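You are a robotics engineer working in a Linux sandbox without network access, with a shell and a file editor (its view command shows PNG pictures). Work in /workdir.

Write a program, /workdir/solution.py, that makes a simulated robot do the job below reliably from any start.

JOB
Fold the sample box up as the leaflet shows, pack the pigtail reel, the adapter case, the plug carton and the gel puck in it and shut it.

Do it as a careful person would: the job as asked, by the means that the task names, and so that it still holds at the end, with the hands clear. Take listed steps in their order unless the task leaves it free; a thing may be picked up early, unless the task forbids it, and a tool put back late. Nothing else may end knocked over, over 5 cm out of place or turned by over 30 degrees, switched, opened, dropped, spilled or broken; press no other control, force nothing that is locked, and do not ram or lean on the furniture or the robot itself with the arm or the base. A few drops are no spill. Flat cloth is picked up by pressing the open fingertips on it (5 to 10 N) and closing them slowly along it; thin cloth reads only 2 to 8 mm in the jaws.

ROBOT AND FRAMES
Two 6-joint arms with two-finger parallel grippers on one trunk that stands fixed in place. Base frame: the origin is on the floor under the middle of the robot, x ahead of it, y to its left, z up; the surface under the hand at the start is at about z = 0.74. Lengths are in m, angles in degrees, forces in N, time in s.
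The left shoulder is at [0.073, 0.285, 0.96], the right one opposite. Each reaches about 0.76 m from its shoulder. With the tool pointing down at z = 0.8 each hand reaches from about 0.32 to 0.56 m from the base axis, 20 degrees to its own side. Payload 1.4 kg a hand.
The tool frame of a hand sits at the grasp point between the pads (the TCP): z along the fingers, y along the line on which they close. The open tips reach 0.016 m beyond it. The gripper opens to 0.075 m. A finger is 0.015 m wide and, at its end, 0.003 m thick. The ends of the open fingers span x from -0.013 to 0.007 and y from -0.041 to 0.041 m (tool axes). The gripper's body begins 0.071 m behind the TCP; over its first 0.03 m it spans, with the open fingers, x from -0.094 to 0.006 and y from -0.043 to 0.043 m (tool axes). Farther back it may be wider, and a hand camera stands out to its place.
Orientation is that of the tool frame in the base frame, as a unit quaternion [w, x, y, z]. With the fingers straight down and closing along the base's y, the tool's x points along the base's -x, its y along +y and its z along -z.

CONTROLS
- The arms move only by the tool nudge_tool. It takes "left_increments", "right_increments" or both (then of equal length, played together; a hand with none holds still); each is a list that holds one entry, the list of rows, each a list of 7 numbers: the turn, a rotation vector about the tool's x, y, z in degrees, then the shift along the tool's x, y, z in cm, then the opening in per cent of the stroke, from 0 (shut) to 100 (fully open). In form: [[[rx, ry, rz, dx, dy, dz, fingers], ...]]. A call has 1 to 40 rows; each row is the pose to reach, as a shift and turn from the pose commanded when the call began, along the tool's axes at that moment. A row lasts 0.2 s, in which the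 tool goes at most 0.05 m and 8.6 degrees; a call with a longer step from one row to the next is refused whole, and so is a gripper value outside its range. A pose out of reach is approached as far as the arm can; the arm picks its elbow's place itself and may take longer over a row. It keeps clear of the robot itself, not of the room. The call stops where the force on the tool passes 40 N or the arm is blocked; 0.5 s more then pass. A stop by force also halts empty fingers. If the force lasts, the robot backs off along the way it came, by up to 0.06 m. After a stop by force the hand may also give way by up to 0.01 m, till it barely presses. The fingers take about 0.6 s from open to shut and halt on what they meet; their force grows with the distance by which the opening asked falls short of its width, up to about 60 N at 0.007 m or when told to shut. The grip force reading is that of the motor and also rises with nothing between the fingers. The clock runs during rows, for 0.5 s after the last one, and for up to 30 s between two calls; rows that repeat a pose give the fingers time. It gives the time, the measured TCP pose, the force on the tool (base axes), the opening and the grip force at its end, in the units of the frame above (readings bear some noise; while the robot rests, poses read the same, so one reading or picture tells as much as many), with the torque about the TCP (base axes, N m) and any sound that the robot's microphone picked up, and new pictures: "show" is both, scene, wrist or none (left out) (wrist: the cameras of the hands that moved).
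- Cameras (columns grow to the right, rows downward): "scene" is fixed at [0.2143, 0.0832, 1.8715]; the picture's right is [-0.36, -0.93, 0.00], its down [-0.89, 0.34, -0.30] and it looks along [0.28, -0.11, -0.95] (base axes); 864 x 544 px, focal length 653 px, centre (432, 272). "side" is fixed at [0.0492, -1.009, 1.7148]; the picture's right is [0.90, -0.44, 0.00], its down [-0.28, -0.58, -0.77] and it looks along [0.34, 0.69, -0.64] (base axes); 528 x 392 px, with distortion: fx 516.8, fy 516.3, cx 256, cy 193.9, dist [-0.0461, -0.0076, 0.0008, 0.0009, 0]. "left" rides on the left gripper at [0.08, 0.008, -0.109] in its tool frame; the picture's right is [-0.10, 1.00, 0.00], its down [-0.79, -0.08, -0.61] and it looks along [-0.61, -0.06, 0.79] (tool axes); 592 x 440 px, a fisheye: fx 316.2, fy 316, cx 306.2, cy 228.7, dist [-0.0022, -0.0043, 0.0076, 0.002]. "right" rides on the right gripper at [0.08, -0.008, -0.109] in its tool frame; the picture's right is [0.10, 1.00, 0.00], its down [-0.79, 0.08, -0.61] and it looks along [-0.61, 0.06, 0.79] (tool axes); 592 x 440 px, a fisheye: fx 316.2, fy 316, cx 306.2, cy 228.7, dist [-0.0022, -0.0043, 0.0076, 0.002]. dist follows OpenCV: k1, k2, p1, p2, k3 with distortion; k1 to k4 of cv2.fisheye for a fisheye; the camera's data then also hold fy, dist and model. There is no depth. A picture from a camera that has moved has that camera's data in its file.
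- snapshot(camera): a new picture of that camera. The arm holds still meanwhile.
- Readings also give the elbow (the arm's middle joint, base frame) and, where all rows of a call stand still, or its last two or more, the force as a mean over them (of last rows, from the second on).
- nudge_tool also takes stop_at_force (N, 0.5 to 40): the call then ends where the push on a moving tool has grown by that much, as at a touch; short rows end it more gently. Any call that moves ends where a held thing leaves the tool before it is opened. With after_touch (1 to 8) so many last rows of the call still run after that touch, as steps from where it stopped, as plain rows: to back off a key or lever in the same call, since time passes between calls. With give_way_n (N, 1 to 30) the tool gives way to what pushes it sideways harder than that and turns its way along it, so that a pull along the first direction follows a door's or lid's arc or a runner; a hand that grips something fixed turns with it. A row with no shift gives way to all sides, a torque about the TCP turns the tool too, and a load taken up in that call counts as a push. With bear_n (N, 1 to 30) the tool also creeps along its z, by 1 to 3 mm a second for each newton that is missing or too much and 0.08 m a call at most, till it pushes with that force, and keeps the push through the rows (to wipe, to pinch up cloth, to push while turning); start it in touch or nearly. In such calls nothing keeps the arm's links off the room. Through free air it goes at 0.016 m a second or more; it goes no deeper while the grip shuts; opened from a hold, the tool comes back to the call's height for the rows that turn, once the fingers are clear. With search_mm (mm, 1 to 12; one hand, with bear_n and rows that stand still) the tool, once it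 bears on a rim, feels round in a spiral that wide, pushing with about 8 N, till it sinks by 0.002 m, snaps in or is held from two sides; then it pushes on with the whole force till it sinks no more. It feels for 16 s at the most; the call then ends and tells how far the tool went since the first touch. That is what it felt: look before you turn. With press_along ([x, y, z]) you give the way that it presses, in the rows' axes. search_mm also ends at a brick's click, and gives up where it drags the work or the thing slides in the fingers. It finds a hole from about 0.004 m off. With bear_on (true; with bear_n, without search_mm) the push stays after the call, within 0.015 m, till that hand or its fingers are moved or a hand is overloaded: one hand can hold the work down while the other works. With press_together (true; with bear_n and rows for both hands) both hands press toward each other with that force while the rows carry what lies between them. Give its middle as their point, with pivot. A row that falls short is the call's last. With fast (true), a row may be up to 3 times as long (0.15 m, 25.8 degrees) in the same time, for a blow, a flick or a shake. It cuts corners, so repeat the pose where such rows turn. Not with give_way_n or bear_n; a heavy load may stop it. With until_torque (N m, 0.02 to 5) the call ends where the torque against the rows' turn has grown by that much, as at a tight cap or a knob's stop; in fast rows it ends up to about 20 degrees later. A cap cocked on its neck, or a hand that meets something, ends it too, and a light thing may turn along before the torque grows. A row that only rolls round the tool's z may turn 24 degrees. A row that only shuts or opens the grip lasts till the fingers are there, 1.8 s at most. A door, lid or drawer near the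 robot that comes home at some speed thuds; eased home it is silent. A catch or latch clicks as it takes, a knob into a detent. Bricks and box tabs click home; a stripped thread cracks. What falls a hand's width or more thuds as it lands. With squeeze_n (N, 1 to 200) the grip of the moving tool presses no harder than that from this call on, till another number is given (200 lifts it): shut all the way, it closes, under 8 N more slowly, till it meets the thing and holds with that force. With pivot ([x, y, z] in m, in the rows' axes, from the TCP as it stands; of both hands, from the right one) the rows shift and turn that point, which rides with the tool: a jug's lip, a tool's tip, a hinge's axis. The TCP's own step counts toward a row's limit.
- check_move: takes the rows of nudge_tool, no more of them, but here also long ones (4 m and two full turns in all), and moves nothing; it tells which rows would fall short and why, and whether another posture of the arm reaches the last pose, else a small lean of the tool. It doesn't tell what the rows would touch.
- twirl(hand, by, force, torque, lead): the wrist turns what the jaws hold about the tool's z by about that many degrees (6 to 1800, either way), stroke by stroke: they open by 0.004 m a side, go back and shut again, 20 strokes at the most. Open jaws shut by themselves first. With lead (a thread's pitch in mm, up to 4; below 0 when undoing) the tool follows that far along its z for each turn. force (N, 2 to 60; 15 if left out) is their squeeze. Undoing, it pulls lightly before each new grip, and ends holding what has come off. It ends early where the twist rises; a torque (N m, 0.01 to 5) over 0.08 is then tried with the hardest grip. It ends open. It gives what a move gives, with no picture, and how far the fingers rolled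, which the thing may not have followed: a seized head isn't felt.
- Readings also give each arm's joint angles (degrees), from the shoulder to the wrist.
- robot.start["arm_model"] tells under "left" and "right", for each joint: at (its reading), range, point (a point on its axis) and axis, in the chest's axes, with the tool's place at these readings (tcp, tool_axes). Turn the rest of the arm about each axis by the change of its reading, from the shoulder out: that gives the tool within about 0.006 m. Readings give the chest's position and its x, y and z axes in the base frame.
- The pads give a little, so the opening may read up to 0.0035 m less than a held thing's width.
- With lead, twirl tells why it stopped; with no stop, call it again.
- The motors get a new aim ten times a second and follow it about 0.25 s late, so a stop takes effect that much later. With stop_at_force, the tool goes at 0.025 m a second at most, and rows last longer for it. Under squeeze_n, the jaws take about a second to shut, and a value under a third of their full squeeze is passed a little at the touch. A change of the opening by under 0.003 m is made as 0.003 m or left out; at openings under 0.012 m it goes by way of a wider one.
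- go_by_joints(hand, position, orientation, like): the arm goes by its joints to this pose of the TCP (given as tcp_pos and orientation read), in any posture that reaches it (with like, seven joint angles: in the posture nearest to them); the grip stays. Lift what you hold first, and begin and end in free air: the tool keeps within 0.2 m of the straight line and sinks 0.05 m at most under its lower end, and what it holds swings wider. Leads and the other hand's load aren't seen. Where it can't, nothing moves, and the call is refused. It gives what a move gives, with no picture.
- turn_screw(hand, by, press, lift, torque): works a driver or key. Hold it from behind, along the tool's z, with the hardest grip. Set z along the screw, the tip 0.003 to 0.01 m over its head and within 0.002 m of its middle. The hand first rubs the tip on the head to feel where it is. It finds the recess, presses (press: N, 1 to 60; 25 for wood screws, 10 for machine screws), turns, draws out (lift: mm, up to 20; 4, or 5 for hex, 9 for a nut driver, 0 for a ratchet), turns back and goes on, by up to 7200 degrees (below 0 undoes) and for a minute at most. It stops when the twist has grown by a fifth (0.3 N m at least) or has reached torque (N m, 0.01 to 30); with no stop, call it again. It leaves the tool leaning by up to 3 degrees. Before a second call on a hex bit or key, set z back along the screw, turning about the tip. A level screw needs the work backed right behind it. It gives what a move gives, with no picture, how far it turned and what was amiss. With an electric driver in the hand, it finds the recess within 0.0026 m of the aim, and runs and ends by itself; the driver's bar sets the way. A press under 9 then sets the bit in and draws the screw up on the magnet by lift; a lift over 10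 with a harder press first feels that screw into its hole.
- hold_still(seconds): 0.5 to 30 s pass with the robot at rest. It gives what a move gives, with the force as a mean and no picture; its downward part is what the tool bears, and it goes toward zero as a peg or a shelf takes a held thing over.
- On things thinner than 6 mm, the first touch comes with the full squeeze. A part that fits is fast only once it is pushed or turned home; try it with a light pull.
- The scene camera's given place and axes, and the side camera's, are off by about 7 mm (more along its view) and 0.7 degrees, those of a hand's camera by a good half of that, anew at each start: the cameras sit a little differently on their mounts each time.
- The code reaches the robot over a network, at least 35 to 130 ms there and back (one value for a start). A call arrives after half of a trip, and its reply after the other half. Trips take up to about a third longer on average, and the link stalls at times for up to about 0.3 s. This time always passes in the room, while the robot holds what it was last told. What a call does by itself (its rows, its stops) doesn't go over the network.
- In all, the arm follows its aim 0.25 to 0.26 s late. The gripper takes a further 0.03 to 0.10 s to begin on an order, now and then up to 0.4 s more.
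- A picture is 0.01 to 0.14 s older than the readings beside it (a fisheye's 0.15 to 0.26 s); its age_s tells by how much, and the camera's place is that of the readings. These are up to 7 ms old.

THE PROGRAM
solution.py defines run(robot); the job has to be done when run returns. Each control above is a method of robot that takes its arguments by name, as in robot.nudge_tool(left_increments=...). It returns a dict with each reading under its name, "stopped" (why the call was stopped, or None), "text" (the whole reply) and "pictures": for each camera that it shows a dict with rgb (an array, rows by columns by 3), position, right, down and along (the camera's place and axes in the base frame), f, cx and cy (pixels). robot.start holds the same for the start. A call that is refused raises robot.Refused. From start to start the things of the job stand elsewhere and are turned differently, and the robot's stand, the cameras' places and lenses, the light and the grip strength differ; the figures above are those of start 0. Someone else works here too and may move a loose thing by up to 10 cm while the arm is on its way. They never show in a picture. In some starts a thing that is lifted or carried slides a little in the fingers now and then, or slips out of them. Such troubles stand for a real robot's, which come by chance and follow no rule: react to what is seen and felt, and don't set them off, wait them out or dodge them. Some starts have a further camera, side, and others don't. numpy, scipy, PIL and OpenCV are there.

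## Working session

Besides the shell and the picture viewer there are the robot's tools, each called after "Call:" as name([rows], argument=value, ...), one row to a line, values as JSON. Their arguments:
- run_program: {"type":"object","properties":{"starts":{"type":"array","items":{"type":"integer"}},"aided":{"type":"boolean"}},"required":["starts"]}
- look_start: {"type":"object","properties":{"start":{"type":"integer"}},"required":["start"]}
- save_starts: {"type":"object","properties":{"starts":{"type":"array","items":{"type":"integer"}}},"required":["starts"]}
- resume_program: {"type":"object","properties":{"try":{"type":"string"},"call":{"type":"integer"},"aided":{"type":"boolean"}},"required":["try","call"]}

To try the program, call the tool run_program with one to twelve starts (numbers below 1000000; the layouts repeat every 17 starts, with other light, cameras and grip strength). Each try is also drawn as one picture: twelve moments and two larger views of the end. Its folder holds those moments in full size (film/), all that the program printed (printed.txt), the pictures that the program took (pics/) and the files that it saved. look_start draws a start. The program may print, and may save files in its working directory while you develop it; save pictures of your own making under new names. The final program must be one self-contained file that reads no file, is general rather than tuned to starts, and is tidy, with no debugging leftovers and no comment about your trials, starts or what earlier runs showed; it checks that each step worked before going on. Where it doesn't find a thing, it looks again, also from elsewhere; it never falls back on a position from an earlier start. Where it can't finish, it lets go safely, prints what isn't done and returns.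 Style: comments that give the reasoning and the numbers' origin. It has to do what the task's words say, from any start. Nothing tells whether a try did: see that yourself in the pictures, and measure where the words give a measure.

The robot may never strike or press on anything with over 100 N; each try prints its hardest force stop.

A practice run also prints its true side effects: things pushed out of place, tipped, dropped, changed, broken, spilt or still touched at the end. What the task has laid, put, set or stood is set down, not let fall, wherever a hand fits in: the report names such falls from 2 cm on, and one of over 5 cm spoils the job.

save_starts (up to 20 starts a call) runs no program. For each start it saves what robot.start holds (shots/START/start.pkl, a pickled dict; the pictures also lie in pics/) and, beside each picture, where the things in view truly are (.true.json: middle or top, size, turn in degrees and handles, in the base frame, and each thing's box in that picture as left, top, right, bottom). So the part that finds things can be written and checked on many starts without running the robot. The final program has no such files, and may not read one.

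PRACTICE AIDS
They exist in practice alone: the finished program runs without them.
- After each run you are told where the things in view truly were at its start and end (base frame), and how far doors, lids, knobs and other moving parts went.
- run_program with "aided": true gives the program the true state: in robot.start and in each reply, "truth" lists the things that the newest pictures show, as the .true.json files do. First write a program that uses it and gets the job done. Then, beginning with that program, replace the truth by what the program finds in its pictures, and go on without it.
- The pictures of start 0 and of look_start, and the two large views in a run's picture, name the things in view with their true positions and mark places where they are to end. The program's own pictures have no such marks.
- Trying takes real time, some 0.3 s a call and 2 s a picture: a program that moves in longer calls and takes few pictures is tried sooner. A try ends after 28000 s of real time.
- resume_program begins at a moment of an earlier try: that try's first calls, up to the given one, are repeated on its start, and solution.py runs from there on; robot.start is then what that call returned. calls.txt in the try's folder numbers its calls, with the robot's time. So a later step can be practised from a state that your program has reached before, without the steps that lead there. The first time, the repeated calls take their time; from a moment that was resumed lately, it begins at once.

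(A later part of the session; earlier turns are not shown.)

```bash
cd /workdir && cat src/d_items.py dev/h.py dev/f1.py
```

```text
# ---------------------------------------------------------------- the four items

GENTLE = 8  # N: holds these light things and doesn't dent the carton


def own_hand(point):
    return "left" if point[1] > 0 else "right"


def spot(rig, pic, items):
    for item in items:
        T = find_item(pic, rig.estimate.camera(pic), item)
        if T is not None:
            item.pose = T


def search(rig, items):
    """Looks for the items from above, then with each hand's camera from several places."""
    for item in items:
        item.pose = None
    for hand in HANDS:
        park(rig, hand)
    spot(rig, rig.picture("scene"), items)
    for x, y in ((0.3, 0.38), (0.45, 0.4), (0.46, 0.18), (0.3, 0.15)):
        for hand in HANDS:
            missing = [item for item in items if item.pose is None]
            if missing:
                place = np.array([x, y * SIDE[hand], TABLE + 0.2])
                outward = unit((place - shoulder(hand)) * [1, 1, 0])
                travel(rig, hand, tool(0.5 * outward - UP, -outward, place))
                spot(rig, rig.picture(hand), missing)
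                park(rig, hand)
    for item in items:
        if item.pose is None:
            raise Trouble(f"the {item.name} can't be found")


def room_at(rig, points, but):
    """How far points on the table are from the rims of the other items."""
    others = [item for item in rig.items if item is not but and not item.packed]
    return min((np.linalg.norm(np.array(points)[:, :2] - item.pose[:2, 3], axis=1).min()
                - np.linalg.norm(item.corners[0, :2]) for item in others), default=1)


def plan_grasp(rig, hand, item, goal):
    """A grip across the item's width, in its own frame, that suits both where it lies and goal."""
    def grip(option):
        yaw, lean, tilt = option
        R = turn(yaw * UP) @ turn(lean * Y) @ turn(tilt * X)
        return tool(-R[:, 2], R[:, 0], (0.005 + 0.006 * sin(abs(lean)) + item.width / 2 * sin(abs(tilt))) * UP)

    def cost(option):
        tips = [apply(item.pose @ grip(option), finger(s, STROKE)) for s in (-1, 1)]
        return abs(option[1]) / 6 + abs(option[2]) + max(0, 0.02 - room_at(rig, tips, item)) * 1000

    def poses(option):
        G = grip(option)
        return [shift(height * UP) @ T for T in (item.pose @ G, goal(G) @ G) for height in (0, 0.045)]

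    yaws, tilts = (range(0, 360, 30), [0]) if item.round else ((0, 180), (0, -5, 5, -10, 10))
    return grip(easiest(hand, [(y, a, t) for y in yaws for a in range(-48, 49, 6) for t in tilts], poses, cost))


def holds(rig, hand, item):
    return -0.006 < rig.arms[hand].gap_read - item.width < 0.004


def pick(rig, hand, item, goal):
    """Takes the item where the hand's camera now sees it; gives the grip in the item's frame."""
    arm, G = rig.arms[hand], plan_grasp(rig, hand, item, goal)
    travel(rig, hand, shift(0.04 * UP) @ item.pose @ G, STROKE)
    for _ in range(5):
        pic = rig.picture(hand)
        T = find_item(pic, rig.estimate.camera(pic), item)
        if T is None:
            raise Trouble(f"the {item.name} is no longer where it was")
        yaw = yaw_of(item.pose) + (0 if item.round else wrap(yaw_of(T) - yaw_of(item.pose), 180))
        before, item.pose = item.pose, pose(turn(yaw * UP), T[:3, 3])
        if np.linalg.norm(before[:3, 3] - T[:3, 3]) > 0.03 or abs(yaw - yaw_of(before)) > 15:
            G = plan_grasp(rig, hand, item, goal)
            travel(rig, hand, shift(0.04 * UP) @ item.pose @ G)
            continue
        above = shift(0.028 * UP) @ item.pose @ G
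        if np.linalg.norm(apply(above, TIP) - apply(arm.pose(), TIP)) < 0.003:
            break
        arm.trim()
        rig.go(hand, Leg(above))
    rig.go(hand, Leg(item.pose @ G, step=0.008), Leg(item.pose @ G, 0, wait=7), squeeze_n=GENTLE)
    if not holds(rig, hand, item):
        raise Trouble(f"the {item.name} isn't in the jaws")
    return G


def set_aside(rig, item):
    """Moves an item out of the way of the folding, keeping it low."""
    hand = own_hand(item.pose[:3, 3])
    blank = np.concatenate([apply(rig.estimate.box(), RIM[1])[:, :2]])

    def badness(place):
        room = min(room_at(rig, [place], item), np.linalg.norm(blank - place, axis=1).min() + 0.02)
        return 20 * max(0, 0.075 - room) + abs(place[0] - 0.36) + 0.3 * np.linalg.norm(place - item.pose[:2, 3])

    place = min((np.array([x, y * SIDE[hand]]) for x in np.arange(0.28, 0.5, 0.01) for y in (0.45, 0.48)), key=badness)

    def goal(G):
        """The item turned so that the hand's camera comes to face the robot."""
        return on_table(*place, 180 - yaw_of(G))

    G = pick(rig, hand, item, goal)
    A, B = item.pose @ G, goal(G) @ G
    height = 0.014 if room_at(rig, np.linspace(item.pose[:2, 3], place, 20), item) > 0.055 else 0.034
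    item.pose = None
    rig.go(hand, Leg(shift(height * UP) @ A, step=0.008),
           Leg(joints(hand, shift(height * UP) @ B)[0], step=0.025), Leg(B, push=-2 * UP, step=0.006))
    if not holds(rig, hand, item):
        raise Trouble(f"the {item.name} has slipped")
    rig.go(hand, Leg(B, STROKE, wait=2), Leg(shift(0.05 * UP) @ B))
    item.pose = goal(G)


def slide_blank(rig, goal):
    """Draws the flat blank to goal with both hands: fingers grip card (0.8) better than the mat does (0.5)."""
    start = rig.estimate.box()
    swing = wrap(yaw_of(goal) - yaw_of(start))
    points = {hand: apply(inv(start), start[:3, 3] + turn(-swing / 2 * UP) @ (0.11 * SIDE[hand] * Y) + CARD * UP)
              for hand in HANDS}

    def touching(hand, B, pitch, height=0.001):
        place = apply(B, points[hand]) + height * UP
        outward = unit((place - shoulder(hand)) * [1, 1, 0])
        return tool(outward * sin(pitch) - UP * cos(pitch) - 0.2 * SIDE[hand] * Y, -outward, place)

    pitch = {hand: easiest(hand, range(-10, 50, 4), lambda a: [touching(hand, B, a, 0.03) for B in (start, goal)],
                           lambda a: abs(a) / 6) for hand in HANDS}
    for hand in HANDS:
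        travel(rig, hand, touching(hand, start, pitch[hand], 0.02), 0)
    start = rig.estimate.box()
    legs = {}
    for hand in HANDS:
        path = [touching(hand, between(start, goal, t), pitch[hand]) for t in np.linspace(0, 1, 13)]
        drag = unit(path[-1][:3, 3] - path[0][:3, 3])
        legs[hand] = [Leg(path[0], step=0.01), Leg(path[0], push=-10 * UP, wait=1),
                      *[Leg(T, push=4 * drag - 10 * UP, step=0.03) for T in path[1:]],
                      Leg(path[-1], push=-10 * UP, wait=1), Leg(path[-1]), Leg(shift(0.05 * UP) @ path[-1])]
    rig.move(legs)
    rig.estimate.put_box(goal, 12, 4)


# ---- development harness
import os, pickle, traceback
np.set_printoptions(precision=3, suppress=True, linewidth=220)
_LOG = open("log.txt", "a")
def log(*a): _LOG.write(" ".join(str(x) for x in a) + "\n"); _LOG.flush()
NAMES = {"left front ear": ("ear", -1, -1), "left back ear": ("ear", -1, 1), "right front ear": ("ear", 1, -1), "right back ear": ("ear", 1, 1), "left side": ("side", -1), "right side": ("side", 1), "front wall": "front", "wall top": "top", "inner wall": "inner", "back wall": "back", "lid": "lid", "lid flap": "flap", "left lid wing": ("wing", -1), "right lid wing": ("wing", 1)}
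def short(n): return n if isinstance(n, str) else n[0][0].upper() + "".join("+" if s > 0 else "-" for s in n[1:])
class DevRig(Rig):
    n = 0; clicks = 0; true = None; tbox = None; shots = None
    def call(self, control, **a):
        r = super().call(control, **a); self.n += 1
        if self.true is None: self.true = {}
        for t in r.get("truth", []):
            if "now" in t: self.true[NAMES[t["name"][11:]]] = t["now"]
            elif t["name"] == "sample box": self.tbox = t
            elif "centre" in t: self.true[t["name"]] = t
        extra = [l for l in r["text"].split("\n") if l and not l.startswith(("left_", "right_", "time", "chest", "left joints", "right joints", "taken"))]
        if extra or r.get("stopped"): log(f"[{self.n}] !!", r.get("stopped"), [e[:200] for e in extra])
        return r
    def fresh(self, n, v):
        self.last = getattr(self, "last", {}); old = self.last.get(n, (0, 0)); self.last[n] = v
        return old != v
    def state(self):
        A = self.estimate.angles(); B = self.estimate.box(); t = self.tbox; s = ""
        if t: s = f"box {t['centre'][0]:.3f} {t['centre'][1]:.3f} {(t['centre'][2]-.741)*1000:.0f} y{t['yaw']:.0f} t{t['tilt']} e{np.round((apply(B,[0,0,.001])-t['centre'])*1000).astype(int)}{wrap(yaw_of(B)-t['yaw']):.0f} "
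        else: s = f"box {B[:3,3]} {yaw_of(B):.0f} "
        return s + " ".join(f"{short(n)}={self.true.get(n, np.nan):.0f}/{A[n]:.0f}" for n in A if self.fresh(n, (round(self.true.get(n, 0) / 3), round(A[n] / 3))))
    def hand_state(self, h):
        a = self.arms[h]; B = inv(self.estimate.box()); T = B @ a.pose()
        return f"{h[0]} tip{np.round(apply(T,TIP)*1000).astype(int)} miss{np.round((apply(T,TIP)-apply(B@a.aimed_pose(),TIP))*1000).astype(int)}{np.round(turn_of(T@inv(B@a.aimed_pose()))).astype(int)} g{a.gap_read*1000:.1f}/{self.reply[h+'_finger_force']:.0f} F{np.round(B[:3,:3]@self.reply[h+'_contact_force']).astype(int)}"
    def picture(self, camera, settle=True):
        p = super().picture(camera, settle)
        pickle.dump((p, self.estimate.__dict__, self.true, self.tbox), open(f"p{self.n:03d}.pkl", "wb"))
        return p
    def look(self, camera):
        f = super().look(camera)
        if camera in HANDS and not self.arms[camera].push.any():
            a = self.arms[camera]; open("sag.txt", "a").write(" ".join(f"{v:.2f}" for v in np.r_[SIDE[camera], a.aim, a.read_joints(), a.lead, a.lead * 0]) + "\n")
        log(f"[{self.n}] look {camera} n{sum(f.values())}", self.hand_state(camera) if camera in HANDS else "", self.state())
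        return f
    def note(self, msg, *hands):
        if self.tbox: self.picture(hands[0] if hands else "scene", False)
        log(f"[{self.n}] {msg}:", *[self.hand_state(h) for h in hands], self.state())
    def mark(self, name):
        self.call("hold_still", seconds=.5)
        st = {k: v for k, v in self.__dict__.items() if k not in ("robot", "arms", "estimate", "items")}; st["_items"] = [{k: v for k, v in i.__dict__.items() if k != "colour"} for i in self.items]
        pickle.dump((st, self.estimate.__dict__, {h: {k: v for k, v in a.__dict__.items() if k != "estimate"} for h, a in self.arms.items()}), open(f"ck_{name}.pkl", "wb"))
        log(f"=== mark {name} call {self.n} t={self.reply['time']:.0f}")
def stages(robot, fs):
    if robot.start["time"] > 1:
        d, name = open("/workdir/resume.txt").read().split()
        st, e, arms = pickle.load(open(f"/workdir/runs/{d}/ck_{name}.pkl", "rb"))
        rig = DevRig.__new__(DevRig); rig.__dict__.update(st); rig.robot = robot; rig.estimate = Estimate(); rig.estimate.__dict__.update(e); rig.arms = {}; rig.last = {}; rig.items = make_items(); rig.rests = st.get("rests", {})
        for i, d in zip(rig.items, st["_items"]): i.__dict__.update(d)
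        for h in HANDS:
            a = rig.arms[h] = Arm.__new__(Arm); a.lag = LAG; a.__dict__.update(arms[h]); a.estimate = rig.estimate; a.push = np.r_[a.push, 0, 0, 0][:6]
        fs = fs[[n for n, _ in fs].index(name) + 1:]
    else: rig = DevRig(robot)
    try:
        for n, f in fs: f(rig); rig.mark(n)
    except Exception:
        log(traceback.format_exc()[-900:])
def use_truth(rig):
    t = rig.tbox; rig.estimate.put_box(on_table(*t["centre"][:2], t["yaw"]), 4, 1.5)
    for n in Estimate.CREASE: rig.estimate.expect(n, rig.true.get(n, 0), 2 if abs(rig.true.get(n, 0)) > 2 else .3)
def moments(rig, hand, creases):
    t = rig.tbox; B = on_table(*t["centre"][:2], t["yaw"]); F = frames(rig.true_angles()); r = rig.reply
    f, m, p = -np.array(r[hand + "_contact_force"]), -np.array(r[hand + "_wrist_torque"]), rig.arms[hand].pose()[:3, 3]
    return " ".join(f"M{short(c)}={((m + np.cross(p - apply(B @ F[c], PANELS[c][1]), f)) @ ((B @ F[c])[:3, :3] @ PANELS[c][2])):.2f}" for c in creases)
DevRig.true_angles = lambda self: {n: self.true.get(n, 0) for n in Estimate.CREASE}
def s_look(rig):
    for h in HANDS: park(rig, h)
    E = rig.estimate; p = rig.picture("scene"); E.put_box(find_blank(p, E.camera(p)), 10, 3); E.update(p)
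    rig.look("left"); rig.look("right")
def s_items(rig):
    spot(rig, rig.picture("scene"), rig.items)
    missing = [i for i in rig.items if i.pose is None]
    if missing: log("search", [i.name for i in missing]); search(rig, missing)
    for item in sorted(rig.items, key=lambda i: -abs(i.pose[1, 3])):
        if abs(item.pose[1, 3]) < .43:
            set_aside(rig, item); log(item.name, item.pose[:2, 3])
def s_slide(rig):
    for h in HANDS: park(rig, h)
    rig.look("scene")
    slide_blank(rig, on_table(.385, -.045, 90 * np.sign(yaw_of(rig.estimate.box())) - 3))
    for h in HANDS: rig.look(h)
    for h in HANDS: park(rig, h)
    rig.look("scene")
def check(rig, n, lo, hi=999):
    rig.note("state"); assert lo < rig.true[n] < hi, n
def s_side(hand):
    def f(rig): fold_side(rig, hand); check(rig, ("side", side_of(rig, hand)), 70)
    return f
def s_ears(s):
    def f(rig):
        hand = next(h for h in HANDS if side_of(rig, h) == s)
        park(rig, hand); press(rig, OTHER[hand], (-.055 * s, 0), 18)
        for end in (1, -1): fold_ear(rig, hand, end); check(rig, ("ear", s, end), 70)
        let_up(rig, OTHER[hand])
    return f
def s_turn(rig):
    turn_box(rig, on_table(.39, .03, 180)); rig.note("turned")
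def s_front(rig):
    raise_front(rig); check(rig, "front", 45)
def s_curl(rig):
    curl_front(rig); check(rig, "top", 40)
def s_roll(rig):
    roll_front(rig); seat_tabs(rig); let_up(rig, "right"); rig.last = {}; rig.note("rolled", "left")
STAGES = [("look", s_look), ("items", s_items), ("slide", s_slide), ("side1", s_side("right")), ("side2", s_side("left")), ("ears1", s_ears(-1)), ("ears2", s_ears(1)), ("turn", s_turn), ("front", s_front), ("curl", s_curl), ("roll", s_roll)]
def run(robot): stages(robot, STAGES)
```

```bash
cd /workdir && cat src/e_fold.py
```

```text
# ---------------------------------------------------------------- pinching, holding and creasing

SET = 0.59  # a crease that is held bent for some seconds keeps this share of the angle
YIELD = 1.3  # N m per m of crease: the torque at which the card sets, from the wrist's readings
THROUGH_CARD = (0.0008, 0.005)  # what the jaws read with one layer of card in them


def spring(panel, angle, rest=0):
    """The torque that holds a crease at this angle. A new one yields at 14 degrees, an old one where it was bent to."""
    _, _, axis, outline = PANELS[panel]
    return YIELD * np.ptp(outline @ axis[:2]) * np.clip((angle - rest) / max(14, rest / SET - rest), 0, 1)


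def away(rig):
    """+1 where the lid's end of the box points away from the robot, else -1."""
    return int(np.sign(rig.estimate.box()[0, 1]))


def side_of(rig, hand):
    """The sign of the box's x at the side that is nearer to this hand."""
    return int(np.sign(rig.estimate.box()[1, 0]) * SIDE[hand])


def press(rig, hand, point, force, lean=25):
    """Holds the box down at a point of it with the shut fingers, which lean out of the other hand's way."""
    def target(option, height=0.0):
        pitch, flip = option
        z = turn(-pitch * Y) @ (-UP * cos(lean) - SIDE[hand] * Y * sin(lean))
        return tool(z, flip * X, apply(rig.estimate.box(), [*point, CARD + 0.001 + height]))

    way = easiest(hand, [(pitch, flip) for pitch in range(-10, 31, 5) for flip in (-1, 1)],
                  lambda o: [target(o), target(o, 0.04)], lambda o: abs(o[0]) / 5)
    travel(rig, hand, target(way, 0.015), 0)
    home_in(rig, hand, lambda: target(way, 0.015), 0.005)
    rig.go(hand, Leg(target(way), step=0.005), Leg(target(way), push=-force * UP))


def let_up(rig, hand):
    rig.go(hand, Leg(rig.arms[hand].aimed_pose()))
    park(rig, hand)


def plan_pinch(hand, places, point, into, leans=range(-40, 41, 5)):
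    """The grip on a panel, in the flat blank's frame, that the hand can keep through these places of it.

    The fingertips lie at `point`; the fingers run along `into`, leaning in the card's plane as little as may be."""
    def grip(option):
        z = turn(option[0] * UP) @ into
        return tool(z, option[1] * np.cross(UP, z), np.array([*point, CARD / 2]))

    options = [(lean, flip) for lean in leans for flip in (-1, 1)]
    return grip(easiest(hand, options, lambda o: [P @ grip(o) for P in places], lambda o: abs(o[0]) / 8))


def shut_on_card(rig, hand, leg):
    rig.go(hand, leg._replace(gap=0, wait=5), squeeze_n=200)
    if not THROUGH_CARD[0] < rig.arms[hand].gap_read < THROUGH_CARD[1]:
        raise Trouble(f"the {hand} hand hasn't got the card")


def pinch(rig, hand, panel, G, depth, gap=0.04, ahead=0):
    """Takes a standing panel over its edge; the hand may come turned `ahead` degrees into the fold."""
    def taken():
        return rig.place_of(panel, {panel: rig.estimate.angles()[panel] + ahead}) @ G

    def astride(back=0.0):
        return shift(apply(rig.place_of(panel) @ G, TIP) - apply(taken(), TIP)) @ taken() @ shift(-back * UP)

    travel(rig, hand, astride(depth + 0.012), gap)
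    home_in(rig, hand, lambda: astride(depth + 0.012), 0.003)
    rig.go(hand, Leg(astride(), step=0.01))
    shut_on_card(rig, hand, Leg(taken(), step=0.006))
    rig.estimate.expect(panel, rig.estimate.angles()[panel] + ahead, 4)


def bending(rig, G, crease, angle, torque, span, panel=None):
    """The leg that holds a pinched panel with a crease at this angle.

    Where no other hand holds the box, the table takes the torque `span` from the crease, so the hand presses down."""
    place = rig.place_of(crease, {crease: angle})
    T = rig.place_of(panel or crease, {crease: angle}) @ G
    axis, push = place[:3, :3] @ PANELS[crease][2], -(2.5 + torque / span) * UP
    torque -= np.cross(apply(T, TIP) - apply(place, PANELS[crease][1]), push) @ axis
    return Leg(T, push=push, twist=torque * axis)


def crease_over(rig, hand, G, crease, top, span=np.inf, panel=None):
    """Folds a pinched panel to `top`, waits for the card to set, follows it back and opens the jaws."""
    start, rest, held = rig.estimate.angles()[crease], SET * top, spring(crease, top, SET * top)
    before = rig.rests.get(crease, 0)
    rig.go(hand, *[bending(rig, G, crease, a, spring(crease, a, before), span, panel)
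                   for a in np.arange(top, start, -5)[::-1]], bending(rig, G, crease, top, held, span, panel))
    rig.call("hold_still", seconds=5)
    rig.note("held", hand)
    rig.go(hand, *[bending(rig, G, crease, a, spring(crease, a, rest), span, panel)
                   for a in np.linspace(top, rest, 10)])
    rig.rests[crease] = rest
    rig.estimate.expect(crease, rest, 5)
    follow_grip(rig, hand, panel or crease, G)


def follow_grip(rig, hand, panel, G):
    """The box slides with a pinch, so the hand's pose tells where it has got to."""
    if not THROUGH_CARD[0] < rig.arms[hand].gap_read < THROUGH_CARD[1]:
        raise Trouble(f"the card has slipped from the {hand} hand")
    grip = frames(rig.estimate.angles())[panel] @ G
    B = on_table(0, 0, yaw_of(rig.arms[hand].pose() @ inv(grip)))
    rig.estimate.put_box(shift(apply(rig.arms[hand].pose(), TIP) - apply(B @ grip, TIP)) @ B, 6, 4)


def unhand(rig, hand, depth, gap=0.04):
    T = rig.arms[hand].aimed_pose()
    rig.go(hand, Leg(T, gap, wait=2), Leg(T @ shift(-(depth + 0.02) * UP), step=0.015))
    rig.look(hand)


# ---------------------------------------------------------------- the leaflet's steps

def raise_ear(rig, hand):
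    """Gives the far ear a set, so that a finger can get under the flat blank.

    A finger stands on the table, pushes its pad against the ear's bevelled corner and lifts it by friction."""
    s, end = side_of(rig, hand), away(rig)
    ear, gap = ("ear", s, end), 0.045
    corner = np.array([s * 0.1296, 0.1156 if end > 0 else -0.1218, 0.0007])
    inward = np.array([-0.89 * s, -0.45 * end, 0])

    def leg(option, offset=ZERO, force=ZERO, at_angle=0, **more):
        lean, flip = option
        z = (inward * sin(8) - UP * cos(8)) * cos(lean) + np.cross(UP, inward) * sin(lean)
        x = flip * np.cross(inward * cos(8) + UP * sin(8), z)
        point = finger(-np.sign(np.cross(z, x) @ inward), gap)
        B, F = rig.estimate.box(), frames({ear: at_angle})[ear]
        return Leg(B @ tool(z, x, apply(F, corner) + offset, point), gap, (B @ F)[:3, :3] @ force, at=point, **more)

    way = easiest(hand, [(lean, flip) for lean in range(-24, 25, 3) for flip in (-1, 1)],
                  lambda o: [leg(o, at_angle=a).pose for a in (0, 50)], lambda o: abs(o[0]) / 3)
    travel(rig, hand, leg(way, 0.012 * (UP - inward)).pose, gap)
    home_in(rig, hand, lambda: leg(way, 0.012 * (UP - inward)).pose)
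    rig.go(hand, leg(way, -0.01 * inward, -2 * UP, step=0.004), leg(way, ZERO, 4 * inward - 2 * UP, step=0.004),
           leg(way, ZERO, 8 * inward - 2 * UP, wait=2),
           *[leg(way, ZERO, 7 * inward + 1.5 * UP, a, step=0.004) for a in (8, 16, 24)])
    # The soft arm trails by a varying amount, so the lift goes on until the fingertip is high enough.
    for angle in range(30, 73, 6):
        rig.go(hand, leg(way, ZERO, 6 * inward + 1.5 * UP, angle, step=0.004))
        _, y, z = apply(inv(rig.estimate.box()) @ rig.arms[hand].pose(), leg(way).at)
        if z > 0.031:
            break
    rig.call("hold_still", seconds=3)
    rig.note("ear up", hand)
    rig.go(hand, leg(way, -0.03 * inward, ZERO, angle))
    rig.estimate.box_touched()
    rig.estimate.expect(ear, 20, 10)
    rig.look(hand)


def fold_side(rig, hand):
    """Step 2. The side is turned by its far ear, whose crease is stiff that way."""
    s, end, holder = side_of(rig, hand), away(rig), OTHER[hand]
    side, ear, slope, top = ("side", s), ("ear", s, end), 35, 139
    press(rig, holder, (-0.04 * s, 0.03 * end), 18)
    raise_ear(rig, hand)
    G = plan_pinch(hand, [rig.place_of(side, {side: a}) for a in (slope, 90, top)], (0.1135 * s, 0.103 * end), -s * X)

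    def under(back=0.0, up=0.0):
        """With the jaws 0.04 m open, the lower fingertip just clears the table."""
        offset = (back - 0.007 * sin(slope)) * s * X + (up + 0.007 * cos(slope)) * UP
        return shift(rig.estimate.box()[:3, :3] @ offset) @ rig.place_of(side, {side: slope}) @ G

    inward = -s * rig.estimate.box()[:3, 0]
    travel(rig, hand, under(0.04, 0.012), 0.04)
    home_in(rig, hand, lambda: under(0.035, 0.008))
    rig.go(hand, Leg(under(0.03), push=-2 * UP, step=0.004), Leg(under(), push=3 * inward - UP, step=0.005))
    rig.note("under", hand)
    rig.estimate.expect(ear, 0, 5)
    shut_on_card(rig, hand, bending(rig, G, side, slope, spring(side, slope), 0.16, ear))
    rig.note("pinched", hand)
    rig.estimate.expect(side, slope, 4)
    let_up(rig, holder)
    crease_over(rig, hand, G, side, top, 0.16, ear)
    rig.estimate.expect(ear, 8, 8)
    unhand(rig, hand, 0.021)


def fold_ear(rig, hand, end, top=140):
    """Step 3, while the other hand holds the box. At the near ear the wrist can't roll all the way."""
    s = side_of(rig, hand)
    ear, ahead = ("ear", s, end), 0 if end == away(rig) else 40
    G = plan_pinch(hand, [rig.place_of(ear, {ear: a}) for a in np.linspace(ahead, top, 6)],
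                   (0.1135 * s, 0.103 * end), -s * X, range(-20, 21, 5))
    pinch(rig, hand, ear, G, 0.021, 0.05, ahead)
    rig.note("pinched", hand)
    crease_over(rig, hand, G, ear, top)
    unhand(rig, hand, 0.021, 0.03)


def take_side(rig, hand, s, places):
    """Pinches the middle of a side, in a way that suits these places of the box."""
    F = frames(rig.estimate.angles())["side", s]
    G = plan_pinch(hand, [B @ F for B in places], (0.1115 * s, 0), -s * X)
    pinch(rig, hand, ("side", s), G, 0.025)
    return G


def turn_box(rig, goal):
    """The hand whose wrist has room for it turns the box by its own side."""
    hand = "left" if away(rig) > 0 else "right"
    s = side_of(rig, hand)
    park(rig, OTHER[hand])
    G = take_side(rig, hand, s, [between(rig.estimate.box(), goal, t) for t in np.linspace(0, 1, 4)])
    start, grip = rig.estimate.box(), frames(rig.estimate.angles())["side", s] @ G
    rig.go(hand, *[Leg(shift(0.01 * UP) @ between(start, goal, t) @ grip) for t in np.linspace(0, 1, 10)],
           Leg(goal @ grip, push=-UP, step=0.005))
    follow_grip(rig, hand, ("side", s), G)
    unhand(rig, hand, 0.025)


def raise_front(rig):
    """Step 4. The right hand tilts the box on the lid's end, so that the left one can take the front wall."""
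    def tilted(angle):
        return rig.estimate.box() @ about(0.3 * Y, -angle * X)

    lying, held, tilt, top = rig.estimate.box(), ("side", 1), 15, 94
    G = plan_pinch("left", [tilted(tilt)] + [rig.place_of("front", {"front": a}) for a in (30, 60, top)],
                   (0, -0.109), Y, range(-10, 11, 5))
    G = G @ shift(0.008 * X)  # the fingers flare to one side, and have to pass between the ears
    park(rig, "left")
    grip = take_side(rig, "right", 1, [lying, tilted(tilt)])
    grip = frames(rig.estimate.angles())[held] @ grip
    rig.go("right", *[Leg(tilted(a) @ grip) for a in (3, 7, 11, tilt)])
    B = rig.arms["right"].pose() @ inv(grip)
    rig.note("tilted", "right")
    travel(rig, "left", B @ G @ shift(-0.085 * UP), 0.06)
    rig.note("before", "left")
    rig.go("left", Leg(B @ G, step=0.015))
    shut_on_card(rig, "left", Leg(B @ G))
    rig.note("pinched", "left")
    T = rig.arms["right"].aimed_pose()
    rig.go("right", Leg(T, 0.04, wait=2), Leg(T @ shift(-0.045 * UP), step=0.015))
    park(rig, "right")
    down = bending(rig, G, "front", 30, spring("front", 30), 0.15)
    rig.go("left", down._replace(step=0.012))
    rig.note("down", "left")
    rig.estimate.expect("front", 30, 4)
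    crease_over(rig, "left", G, "front", top, 0.15)
    unhand(rig, "left", 0.065)


def curl_front(rig):
    """Step 5 begins. Of two creases in a row only one ever yields, since it grows softer as it does.

    The fingertips lie on the narrow top strip, so that the top crease is the one; the grip is light, so
    that a card taken too deep slides out as far as it must."""
    hand, top = "left", 92

    def angles(roll):
        return {"front": np.interp(roll, (0, 20), (51, 45)), "top": roll}

    def leg(roll, torque):
        """A push straight down on the top crease keeps that torque off the front wall's foot."""
        T = rig.place_of("inner", angles(roll)) @ G
        push, axis = -(1 + 20 * torque) * UP, -rig.estimate.box()[:3, 0]
        arm = apply(T, TIP) - apply(rig.place_of("top", angles(roll)), PANELS["top"][1])
        return Leg(T, push=push, twist=(torque - np.cross(arm, push) @ axis) * axis)

    G = plan_pinch(hand, [rig.place_of("inner", angles(roll)) for roll in (0, top / 2, top)],
                   (0, -0.1225), Y, range(-20, 21, 5))
    pinch(rig, hand, "front", G, 0.052)
    rig.go(hand, *[leg(roll, spring("top", roll)) for roll in np.linspace(10, top, 8)], squeeze_n=25, sliding=True)
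    rig.call("hold_still", seconds=4)
    rig.note("held", hand)
    rig.go(hand, *[leg(roll, spring("top", roll, SET * top)) for roll in np.linspace(top, SET * top, 6)], sliding=True)
    for crease, angle in angles(SET * top).items():
        rig.estimate.expect(crease, angle, 5)
    follow_grip(rig, hand, "inner", G)
    unhand(rig, hand, 0.052)


def astride_front(rig, tilt, width, height, push=(0, 0), front=90, clear=0.0, **more):
    """The left hand's leg with its outer fingertip on the front wall, at a height over the wall's foot.

    The hand leans out by `tilt`, the other fingertip is `width` away, and they push inward and upward."""
    B, z = rig.estimate.box(), Y * sin(tilt) - UP * cos(tilt)
    outer = apply(frames({"front": front})["front"], [0, -0.0765 - height, -clear])
    T = B @ tool(z, X, outer + width / 2 * np.cross(X, z))
    return Leg(T, width, B[:3, :3] @ np.array([0, *push]), 0.008)._replace(**more)


# Tilt, width, height and push that keep the outer fingertip in one place and the inner one 33 mm down the
# inner wall, while first the top crease and then the inner one fold over the ears. The pushes are the creases' own.
ROLL = ((56, STROKE, 0.025, (7, -1)), (55, 0.056, 0.024, (6, -1)), (45, 0.054, 0.023, (4, -4)),
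        (33, 0.049, 0.022, (3, -6)), (23, 0.044, 0.021, (2, -8)), (13, 0.04, 0.018, (2, -9)),
        (4, 0.033, 0.015, (3, -7)), (-2, 0.026, 0.014, (4, -3)))


def roll_front(rig):
    """Step 5. With the jaws wide open, clear of the inner wall's edge, one finger first stands the front wall up."""
    def before():
        return astride_front(rig, 56, STROKE, 0.034, front=40, clear=0.012).pose

    park(rig, "left")
    press(rig, "right", (0, 0.06), 22, 35)
    travel(rig, "left", before(), STROKE, 0.11)
    home_in(rig, "left", before, 0.004)
    rig.go("left", astride_front(rig, 56, STROKE, 0.034, (3, 2), front=60),
           *[astride_front(rig, *stage, wait=2) for stage in ROLL], sliding=True, squeeze_n=25)
    rig.note("rolled", "left")


def seat_tabs(rig):
    """Step 5 ends. The tabs scrape over the base to their slots and click in when the wall is drawn down.

    A finger that drags down on the wall would jam the tabs on the way, so the hand rolls to lift it instead."""
    def squeeze(tilt, width, height, force, down=1, wait=4):
        leg = astride_front(rig, tilt, width, height, (2, -down), gap=0, wait=wait)
        rig.go("left", leg, sliding=True, squeeze_n=force)

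    clicks = rig.clicks
    for height in (0.014, 0.022, 0.028):
        squeeze(2, 0.018, height, 40)
        squeeze(6, 0.012, height, 40)
        squeeze(6, 0.01, height, 200, wait=8)
        squeeze(-2, 0.01, height, 30)
        rig.note("squeezed", "left")
        for down in (1, 11, 16, 20, 24):
            squeeze(0, 0.01, height, 10, down, 3)
            if rig.clicks >= clicks + 2:
                break
        rig.note(f"dragged {down}", "left")
        rig.go("left", astride_front(rig, 0, 0.01, 0.012, gap=0), astride_front(rig, 0, 0.01, 0.012, gap=0.03, wait=2),
               sliding=True)
        if rig.clicks >= clicks + 2:
            break
    else:
        raise Trouble("the tabs haven't clicked into their slots")
    for crease, angle in {"front": 89.5, "top": 82, "inner": 98}.items():
        rig.estimate.expect(crease, angle, 1)
    for s in (-1, 1):
        rig.estimate.expect(("side", s), 89, 1)
        rig.estimate.expect(("ear", s, -1), 90, 1)
    rig.estimate.box_touched()
```

```bash
cd /workdir && cat dev/f3.py dry.py L.py v.py G.py
```

```text
def note(rig, hand, m, C=("back", "lid", "flap", ("wing", 1), ("wing", -1), ("ear", 1, 1), ("ear", -1, 1))):
    rig.call("hold_still", seconds=.5); rig.picture(hand, False); log(f"[{rig.n}]", m, rig.hand_state(hand), " ".join(f"{short(c)}={rig.true.get(c, np.nan):.0f}" for c in C), rig.tbox["centre"], rig.tbox["yaw"], rig.tbox["tilt"])
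WALL = np.array([0, -0.073, 0.022])
def take_wall(rig, hand, places):
    def grip(o):
        z = turn(o[0] * Y) @ -UP
        return tool(z, o[1] * np.cross(Y, z), WALL)
    G = grip(easiest(hand, [(a, f) for a in range(-40, 41, 5) for f in (-1, 1)], lambda o: [B @ grip(o) for B in places], lambda o: abs(o[0]) / 8))
    def above(): return rig.estimate.box() @ G @ shift(-0.04 * UP)
    travel(rig, hand, above(), 0.05)
    home_in(rig, hand, above, 0.004)
    T = rig.estimate.box() @ G
    rig.go(hand, Leg(T, step=0.012), Leg(T, 0, wait=6), squeeze_n=200)
    log("wall grip", G[:3, 2], G[:3, 0], rig.arms[hand].gap_read)
    return G
def follow_box(rig, hand, G):
    T = rig.arms[hand].pose(); B = on_table(0, 0, yaw_of(T @ inv(G)))
    rig.estimate.put_box(shift(apply(T, TIP) - apply(B @ G, TIP)) @ B, 5, 3)
def s_back(rig):
    E = rig.estimate
    for c, a in {"front": 89.5, "top": 82, "inner": 98, ("side", 1): 89, ("side", -1): 89, ("ear", 1, -1): 90, ("ear", -1, -1): 90}.items(): E.expect(c, a, 1)
    park(rig, "left"); let_up(rig, "right"); rig.look("scene")
    hand, top, pivot = "right", 86, PANELS["back"][1]
    def tipped(a): return E.box() @ about(pivot, -a * X)
    G = take_wall(rig, hand, [tipped(a) for a in (0, 45, top)])
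    def leg(a, torque):
        T, axis, push = tipped(a) @ G, -E.box()[:3, 0], -(1 + torque / 0.1) * UP
        return Leg(T, push=push, twist=(torque - np.cross(apply(T, TIP) - apply(E.box(), pivot), push) @ axis) * axis)
    rig.go(hand, *[leg(a, spring("back", a)) for a in np.linspace(5, top, 16)]); note(rig, hand, "up")
    rig.call("hold_still", seconds=4)
    rig.go(hand, *[leg(a, spring("back", a, SET * top)) for a in np.linspace(top, 0, 16)]); note(rig, hand, "down")
    follow_box(rig, hand, G); E.expect("back", 40, 6); E.expect("lid", 0, 3); E.expect("flap", 0, 3)
    unhand(rig, hand, 0.025, 0.03)
    travel(rig, hand, tool([0.26, 0, -1], -X, [0.33, -0.33, TABLE + 0.2]), STROKE, 0.2); rig.look("right"); rig.look("scene")
def s_hold(rig):
    E = rig.estimate; goal = on_table(.44, .03, 125)
    G = rig.G = take_wall(rig, "left", [between(E.box(), goal, t) for t in (0, .5, 1)] + [on_table(.44, .05, 190)])
    start = E.box()
    rig.go("left", *[Leg(between(start, goal, t) @ G) for t in np.linspace(0, 1, 8)], Leg(goal @ G, push=-10 * UP))
    follow_box(rig, "left", G); rig.look("left"); rig.look("right"); rig.look("scene")
def tilt_to(rig, x, y, yaw, tilt):
    E = rig.estimate; G = rig.G
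    rig.go("left", Leg(on_table(x, y, yaw) @ about(-.078 * Y, tilt * X) @ G, push=-3 * UP, step=.008))
    E.put_box(rig.arms["left"].pose() @ inv(G), 4, 2, lying=False); E.expect("back", E.angles()["back"], 3); rig.look("left"); rig.look("right")
def s_wing(s):
    def f(rig):
        E, hand, wing, top = rig.estimate, "right", ("wing", s), 150
        tilt_to(rig, *((.46, -.01, 152, 16) if s > 0 else (.42, .02, 130, 12)))
        rest = E.angles()["back"]
        def place(a, back=None): return rig.place_of(wing, {wing: a, "back": rest})
        def grip(lam): return tool(-Y * cos(lam) - s * X * sin(lam), -s * X, np.array([s * .116, .231, .0015]))
        lam = easiest(hand, range(10, 31, 5), lambda l: [place(a) @ grip(l) for a in (0, 25, 50, 100, top)], lambda l: -l / 4); G = grip(lam)
        def before(b=.03): return rig.place_of(wing) @ G @ shift(-b * UP)
        travel(rig, hand, before(.045), .04, .22); home_in(rig, hand, before, .002)
        rig.go(hand, Leg(before(0), step=.01)); shut_on_card(rig, hand, Leg(before(0))); note(rig, hand, ("pinched", lam))
        def leg(a, torque):
            P = place(a); return Leg(P @ G, twist=torque * P[:3, :3] @ PANELS[wing][2])
        for angles in ((10, 20, 40, 60, 80), (100, 120, 135), (142, top)):
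            rig.go(hand, *[leg(a, spring(wing, a)) for a in angles]); note(rig, hand, angles[-1])
        rig.call("hold_still", seconds=4)
        rig.go(hand, *[leg(a, spring(wing, a, SET * top)) for a in np.linspace(top, SET * top, 6)])
        E.expect(wing, SET * top, 5); E.expect("back", rest, 3); E.expect("lid", 0, 3); E.box_touched()
        unhand(rig, hand, .06, .03); note(rig, hand, "off")
    return f
def run(robot): stages(robot, [("click", None), ("back", s_back), ("hold", s_hold), ("wing1", s_wing(-1)), ("wing2", s_wing(1))])
def s_flap(rig):
    E, hand, top = rig.estimate, "right", 100
    goal = on_table(.43, .04, 183); rig.go("left", Leg(goal @ rig.G, push=-6 * UP, step=.008)); follow_box(rig, "left", rig.G); E.expect("back", 34, 4); rig.look("left"); rig.look("right")
    rest = E.angles()["back"]
    def place(a): return rig.place_of("flap", {"flap": a, "back": np.interp(a, (50, top), (rest, rest - 10))})
    G = plan_pinch(hand, [place(a) for a in (0, 35, 70, top)], (0, .279), -Y)
    def before(b=.034): return rig.place_of("flap") @ G @ shift(-b * UP)
    travel(rig, hand, before(.05), .04, .2); home_in(rig, hand, before, .003)
    rig.go(hand, Leg(before(0), step=.01)); shut_on_card(rig, hand, Leg(before(0))); note(rig, hand, "pinched")
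    def leg(a, torque): return Leg(place(a) @ G, twist=torque * E.box()[:3, 0])
    for angles in ((10, 20, 35, 50), (65, 80, top)):
        rig.go(hand, *[leg(a, spring("flap", a)) for a in angles]); note(rig, hand, angles[-1])
    rig.call("hold_still", seconds=4)
    rig.go(hand, *[leg(a, spring("flap", a, SET * top)) for a in np.linspace(top, SET * top, 6)])
    E.expect("flap", SET * top, 5); E.expect("back", rest, 4); E.expect("lid", 0, 3); E.box_touched()
    unhand(rig, hand, .025, .03); note(rig, hand, "off")
    unhand(rig, "left", .025, .03); park(rig, "left")
    travel(rig, hand, tool([0.26, 0, -1], -X, [0.33, -0.36, TABLE + 0.17]), STROKE, 0.19); rig.look("right"); rig.look("scene")
def fence(rig, force=0, height=0, back=0):
    B = rig.estimate.box(); z = Y * sin(50) - UP * cos(50)
    return Leg(B @ tool(z, X, np.array([0, -.08 - back, .003 + height])), 0, -force * UP, .008)
def on_lid(rig, back, lid, u, tilt, clear=0, normal=0, **more):
    """the right hand's shut fingertips on the lid's outer face"""
    B, F = rig.estimate.box(), frames({"back": back, "lid": lid})["lid"]
    R = turn(-np.interp(tilt, (30, 70), (15, 40)) * UP); T = tool(R @ (-Y * sin(tilt) - UP * cos(tilt)), R @ X, apply(F, [0, .1213 + u, -.002 - clear]))
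    return Leg(B @ T, 0, normal * (B @ F)[:3, 2], .012)._replace(**more)
def s_over(rig):
    E = rig.estimate; rest = E.angles()["back"]
    travel(rig, "left", fence(rig, 0, .012, .005).pose, 0); home_in(rig, "left", lambda: fence(rig, 0, .012, .005).pose, .004)
    rig.go("left", fence(rig, 0, 0, .002), fence(rig, 12, 0, .002))
    log([round(ease("right", [on_lid(rig, *a).pose])) for a in ((rest, 0, .17, 70, .02), (rest, 0, .115, 70), (70, 6, .115, 68), (90, 11, .115, 65), (90, 38, .115, 55), (90, 66, .115, 40))])
    travel(rig, "right", on_lid(rig, rest, 0, .17, 70, .02).pose, 0, .15)
    rig.go("right", on_lid(rig, rest, 0, .115, 70, .012)); note(rig, "right", "under")
    for path in (((50, 2, 70), (70, 6, 68), (90, 11, 65)), ((92, 25, 60), (92, 38, 55)), ((92, 48, 50),), ((92, 58, 45),), ((92, 66, 40),)):
        rig.go("right", *[on_lid(rig, b, l, .115, t, normal=2) for b, l, t in path]); note(rig, "right", path[-1])
def run(robot): stages(robot, [("wing2", None), ("flap", s_flap), ("over", s_over)])
def at_back(rig, back, lid, u, tilt, gap, clear=0, normal=0, brace=0, **more):
    """the right hand's upper fingertip on the lid's outer face"""
    B, F = rig.estimate.box(), frames({"back": back, "lid": lid})["lid"]
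    R = turn(-np.interp(tilt, (35, 70), (8, 40)) * UP) @ turn(0 * Y); z = R @ (-Y * sin(tilt) - UP * cos(tilt))
    z = turn(np.interp(tilt, (35, 70), (8, 0)) * Y) @ z
    point = finger(-1, gap)
    T = tool(z, R @ X, apply(F, [0, .1213 + u, -.001 - clear]), point)
    if (T[:3, :3] @ -Y)[2] < 0: point = finger(1, gap); T = tool(z, R @ X, apply(F, [0, .1213 + u, -.001 - clear]), point)
    return Leg(B @ T, gap, normal * (B @ F)[:3, 2] - brace * B[:3, 1], .012, at=point)._replace(**more)
U = .055
def s_over(rig):
    E = rig.estimate; rest = E.angles()["back"]
    G = take_wall(rig, "left", [E.box()]); rig.go("left", Leg(E.box() @ G, push=-6 * UP))
    travel(rig, "right", at_back(rig, rest, 0, .16, 70, 0, .025).pose, 0, .15)
    rig.go("right", at_back(rig, rest, 0, .1, 70, 0, .015), at_back(rig, 45, 0, .075, 70, 0, .006)); note(rig, "right", "under")
    rig.go("right", at_back(rig, 60, 2, U, 68, 0, 0, 1.5), at_back(rig, 75, 5, U, 66, .01, 0, 2), at_back(rig, 91, 10, U, 63, .025, 0, 3), at_back(rig, 92, 26, U, 56, .04, 0, 4)); note(rig, "right", "up")
    rig.go("left", astride_front(rig, 0, .01, .022, gap=0), astride_front(rig, 0, .035, .026, (3, 0), wait=1), astride_front(rig, 25, .035, .032, (3, 0)), astride_front(rig, 55, .035, .036, (3, 0)), astride_front(rig, 55, .018, .036, (3, 0)), sliding=True); note(rig, "left", "fence")
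    for lid, tilt, gap in ((40, 48, .05), (50, 42, .055), (58, 37, .058), (66, 33, .06)):
        rig.go("right", at_back(rig, 91, lid, U, tilt, gap, 0, 4, wait=1), sliding=True); note(rig, "right", lid)
    for c, a in (("back", 90), ("lid", 66)): E.expect(c, a, 5)
    E.box_touched(4, 2)
    rig.go("left", astride_front(rig, 55, .018, .036, clear=.04), astride_front(rig, 55, 0, .08, clear=.04)); rig.look("left"); rig.look("right"); rig.look("scene"); note(rig, "left", "free")
def run(robot): stages(robot, [("flap", None), ("over", s_over)])
def on_flap(rig, lid, flap, r, tilt, force, clear=0, down=0, **more):
    B, F = rig.estimate.box(), frames({"back": 90.5, "lid": lid, "flap": flap})["flap"]
    T = tool(Y * sin(tilt) - UP * cos(tilt), X, apply(F, [0, .2645 + r, -.002 - clear]))
    return Leg(B @ T, 0, B[:3, :3] @ np.array([0, force, -down]), .006)._replace(**more)
def s_tuck(rig):
    E = rig.estimate; A = E.angles(); lid, flap = A["lid"], A["flap"]; log(lid, flap)
    rig.go("left", on_flap(rig, lid, flap, .029, 55, 0, .012)); home_in(rig, "left", lambda: on_flap(rig, lid, flap, .029, 55, 0, .012).pose)
    for l, f, force in ((lid, flap + 3, 2), (lid, 75, 5), (lid, 90, 7), (lid, 104, 8), (76, 104, 8), (80, 102, 8), (83, 100, 8)):
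        rig.move({"left": [on_flap(rig, l, f, .029 if l < 80 else .024, 55, force, down=(l > 75) * 2, wait=2)], "right": [at_back(rig, 91, l, U, 33 - (l - 68) * .7, .06, 0, 5, force, wait=2)]}, sliding=True)
        note(rig, "left", (l, f)); log("     ", rig.hand_state("right"))
    rig.move({"left": [on_flap(rig, 83, 100, .02, 55, 0, .03, wait=2)], "right": [at_back(rig, 91, 88, U, 20, .06, 0, 12, 0, wait=2)]}, sliding=True); note(rig, "left", "left off")
    T = rig.arms["right"].aimed_pose(); rig.go("right", Leg(T), Leg(shift(.03 * UP + .02 * E.box()[:3, 1]) @ T), sliding=True); note(rig, "right", "right off")
    rig.call("hold_still", seconds=10); note(rig, "right", "later")
def run(robot): stages(robot, [("over", None), ("tuck", s_tuck)])
# python3 dry.py : plays solution.py from resume.txt on a make-believe robot, to catch reach errors
import os,sys; os.makedirs('/tmp/dry',exist_ok=True); os.chdir('/tmp/dry'); open('log.txt','w').close()
exec(open('/workdir/solution.py').read())
def call(self,control,**a):
    self.n+=1
    for h,arm in self.arms.items():
        arm.reading=tool_at(h,arm.aim); arm.gap_read=arm.gap or 0.0025
        if h+"_increments" in a:
            self.rows=getattr(self,"rows",0)+len(a[h+"_increments"][0])
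    return dict(self.reply,stopped=None,text="")
DevRig.call=call; DevRig.picture=lambda self,*a:None; DevRig.look=lambda self,c:dict.fromkeys(PANELS,30)
DevRig.mark=lambda self,n:log("mark",n,self.n,self.rows)
_e=easiest
def easiest(hand,options,poses_of,cost=lambda o:0):
    try: r=_e(hand,options,poses_of,cost)
    except Trouble:
        b=max(options,key=lambda o:ease(hand,poses_of(o))); log("best",b,[(round(ease(hand,[T])),np.round(joints(hand,T)[0]).astype(int).tolist()) for T in poses_of(b)]); raise
    log("easiest",hand,r,round(ease(hand,poses_of(r)))); return r
exec(open('/workdir/dryx.py').read())
class R: start={"time":9}
run(R); print("".join(l for l in open('log.txt') if not l.startswith("["))[-3000:])
import glob,sys,pickle,json,time
for f in sorted(glob.glob('/workdir/src/[a-e]_*.py')): exec(open(f).read())
from PIL import Image
np.set_printoptions(precision=3, suppress=True, linewidth=200)
def rdir(n=None): return sorted(glob.glob('/workdir/runs/*'))[-1] if n is None else glob.glob(f'/workdir/runs/{n:03d}_*')[0]
def load(n=None): return pickle.load(open(rdir(n)+'/log.pkl','rb'))
def shot(k,n=None):
    p,e,true,tbox=pickle.load(open(rdir(n)+f'/p{k:03d}.pkl','rb'));E=Estimate();E.__dict__.update(e);return p,E,true,tbox
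def show(ims,cols=3,scale=1,out='/workdir/pics/m.png'):
    ims=[cv2.resize(i,None,fx=scale,fy=scale,interpolation=cv2.INTER_AREA) for i in ims]
    h=max(i.shape[0] for i in ims);w=max(i.shape[1] for i in ims);W=np.zeros((h*((len(ims)+cols-1)//cols),w*cols,3),np.uint8)
    for j,i in enumerate(ims): W[j//cols*h:j//cols*h+i.shape[0],j%cols*w:j%cols*w+i.shape[1]]=i
    Image.fromarray(W).save(out)
def truth(s):
    T={}
    for f in glob.glob(f'/workdir/shots/{s}/pics/*.true.json'):
        for t in json.load(open(f))['things']: T[t['name']]=t
    return T
def start(s): return pickle.load(open(f'/workdir/shots/{s}/start.pkl','rb'))
def overlay(p,E,scale=1):
    im=cv2.resize(p['rgb'],None,fx=scale,fy=scale,interpolation=cv2.INTER_CUBIC);panel,P,uv,n,d=silhouette(p,inv(E.box())@E.camera(p),E.angles())[:5]
    for u in uv: cv2.circle(im,(int(u[0]*scale),int(u[1]*scale)),0 if scale==1 else 1,(255,0,0),-1)
    return im
exec(open('L.py').read())
n=int(sys.argv[1]); ks=[int(k) for k in sys.argv[2:]]
show([shot(k,n)[0]['rgb'] for k in ks],3 if len(ks)!=4 else 2,0.7)
exec(open('L.py').read())
def grip_points(gap=0.003):
    P=[]
    for z in np.arange(16,-72,-4.):
        t=np.interp(-z,[-16,13,56,68],[2.75,6.8,23.5,23.5]); x0=max(-94,-5-(15.3-z)*0.85)
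        for x in np.linspace(x0,6,6):
            for s in (-1,1):
                for y in (0,t): P.append((x,s*(gap*500+y),z))
    n=len(P)
    for z in (-71,-85,-100):
        for x in np.linspace(-94,6,8):
            for y in np.linspace(-43,43,7): P.append((x,y,z))
    for x in np.linspace(10,100,7):
        for y in (-20,0,20):
            for z in (-92,-125):
                if x>60 or z<-100: P.append((x,y,z))
    return np.array(P)/1000
def clear(T,B,A,skip=(),gap=0.003):
    """least distance (mm) from the gripper's points to the panels"""
    P=apply(T,grip_points(gap)); best=(1e9,None)
    for name,F in frames(A).items():
        if name in skip: continue
        p=apply(inv(B@F),P); o=PANELS[name][3]; a,b=o[None],np.roll(o,-1,0)[None]
        t=np.clip(((p[:,None,:2]-a)*(b-a)).sum(2)/((b-a)**2).sum(2),0,1)
        d=np.linalg.norm(p[:,None,:2]-a-t[...,None]*(b-a),axis=2).min(1)*~inside(o,p[:,:2])
        d=np.hypot(d,p[:,2]-.0015).min()*1000-1.5
        if d<best[0]: best=(d,name)
    return best
TRAY={"front":90,"top":82,"inner":98,**{("side",s):89 for s in(-1,1)},**{("ear",s,-1):90 for s in(-1,1)},**{("ear",s,1):82 for s in(-1,1)}}
```

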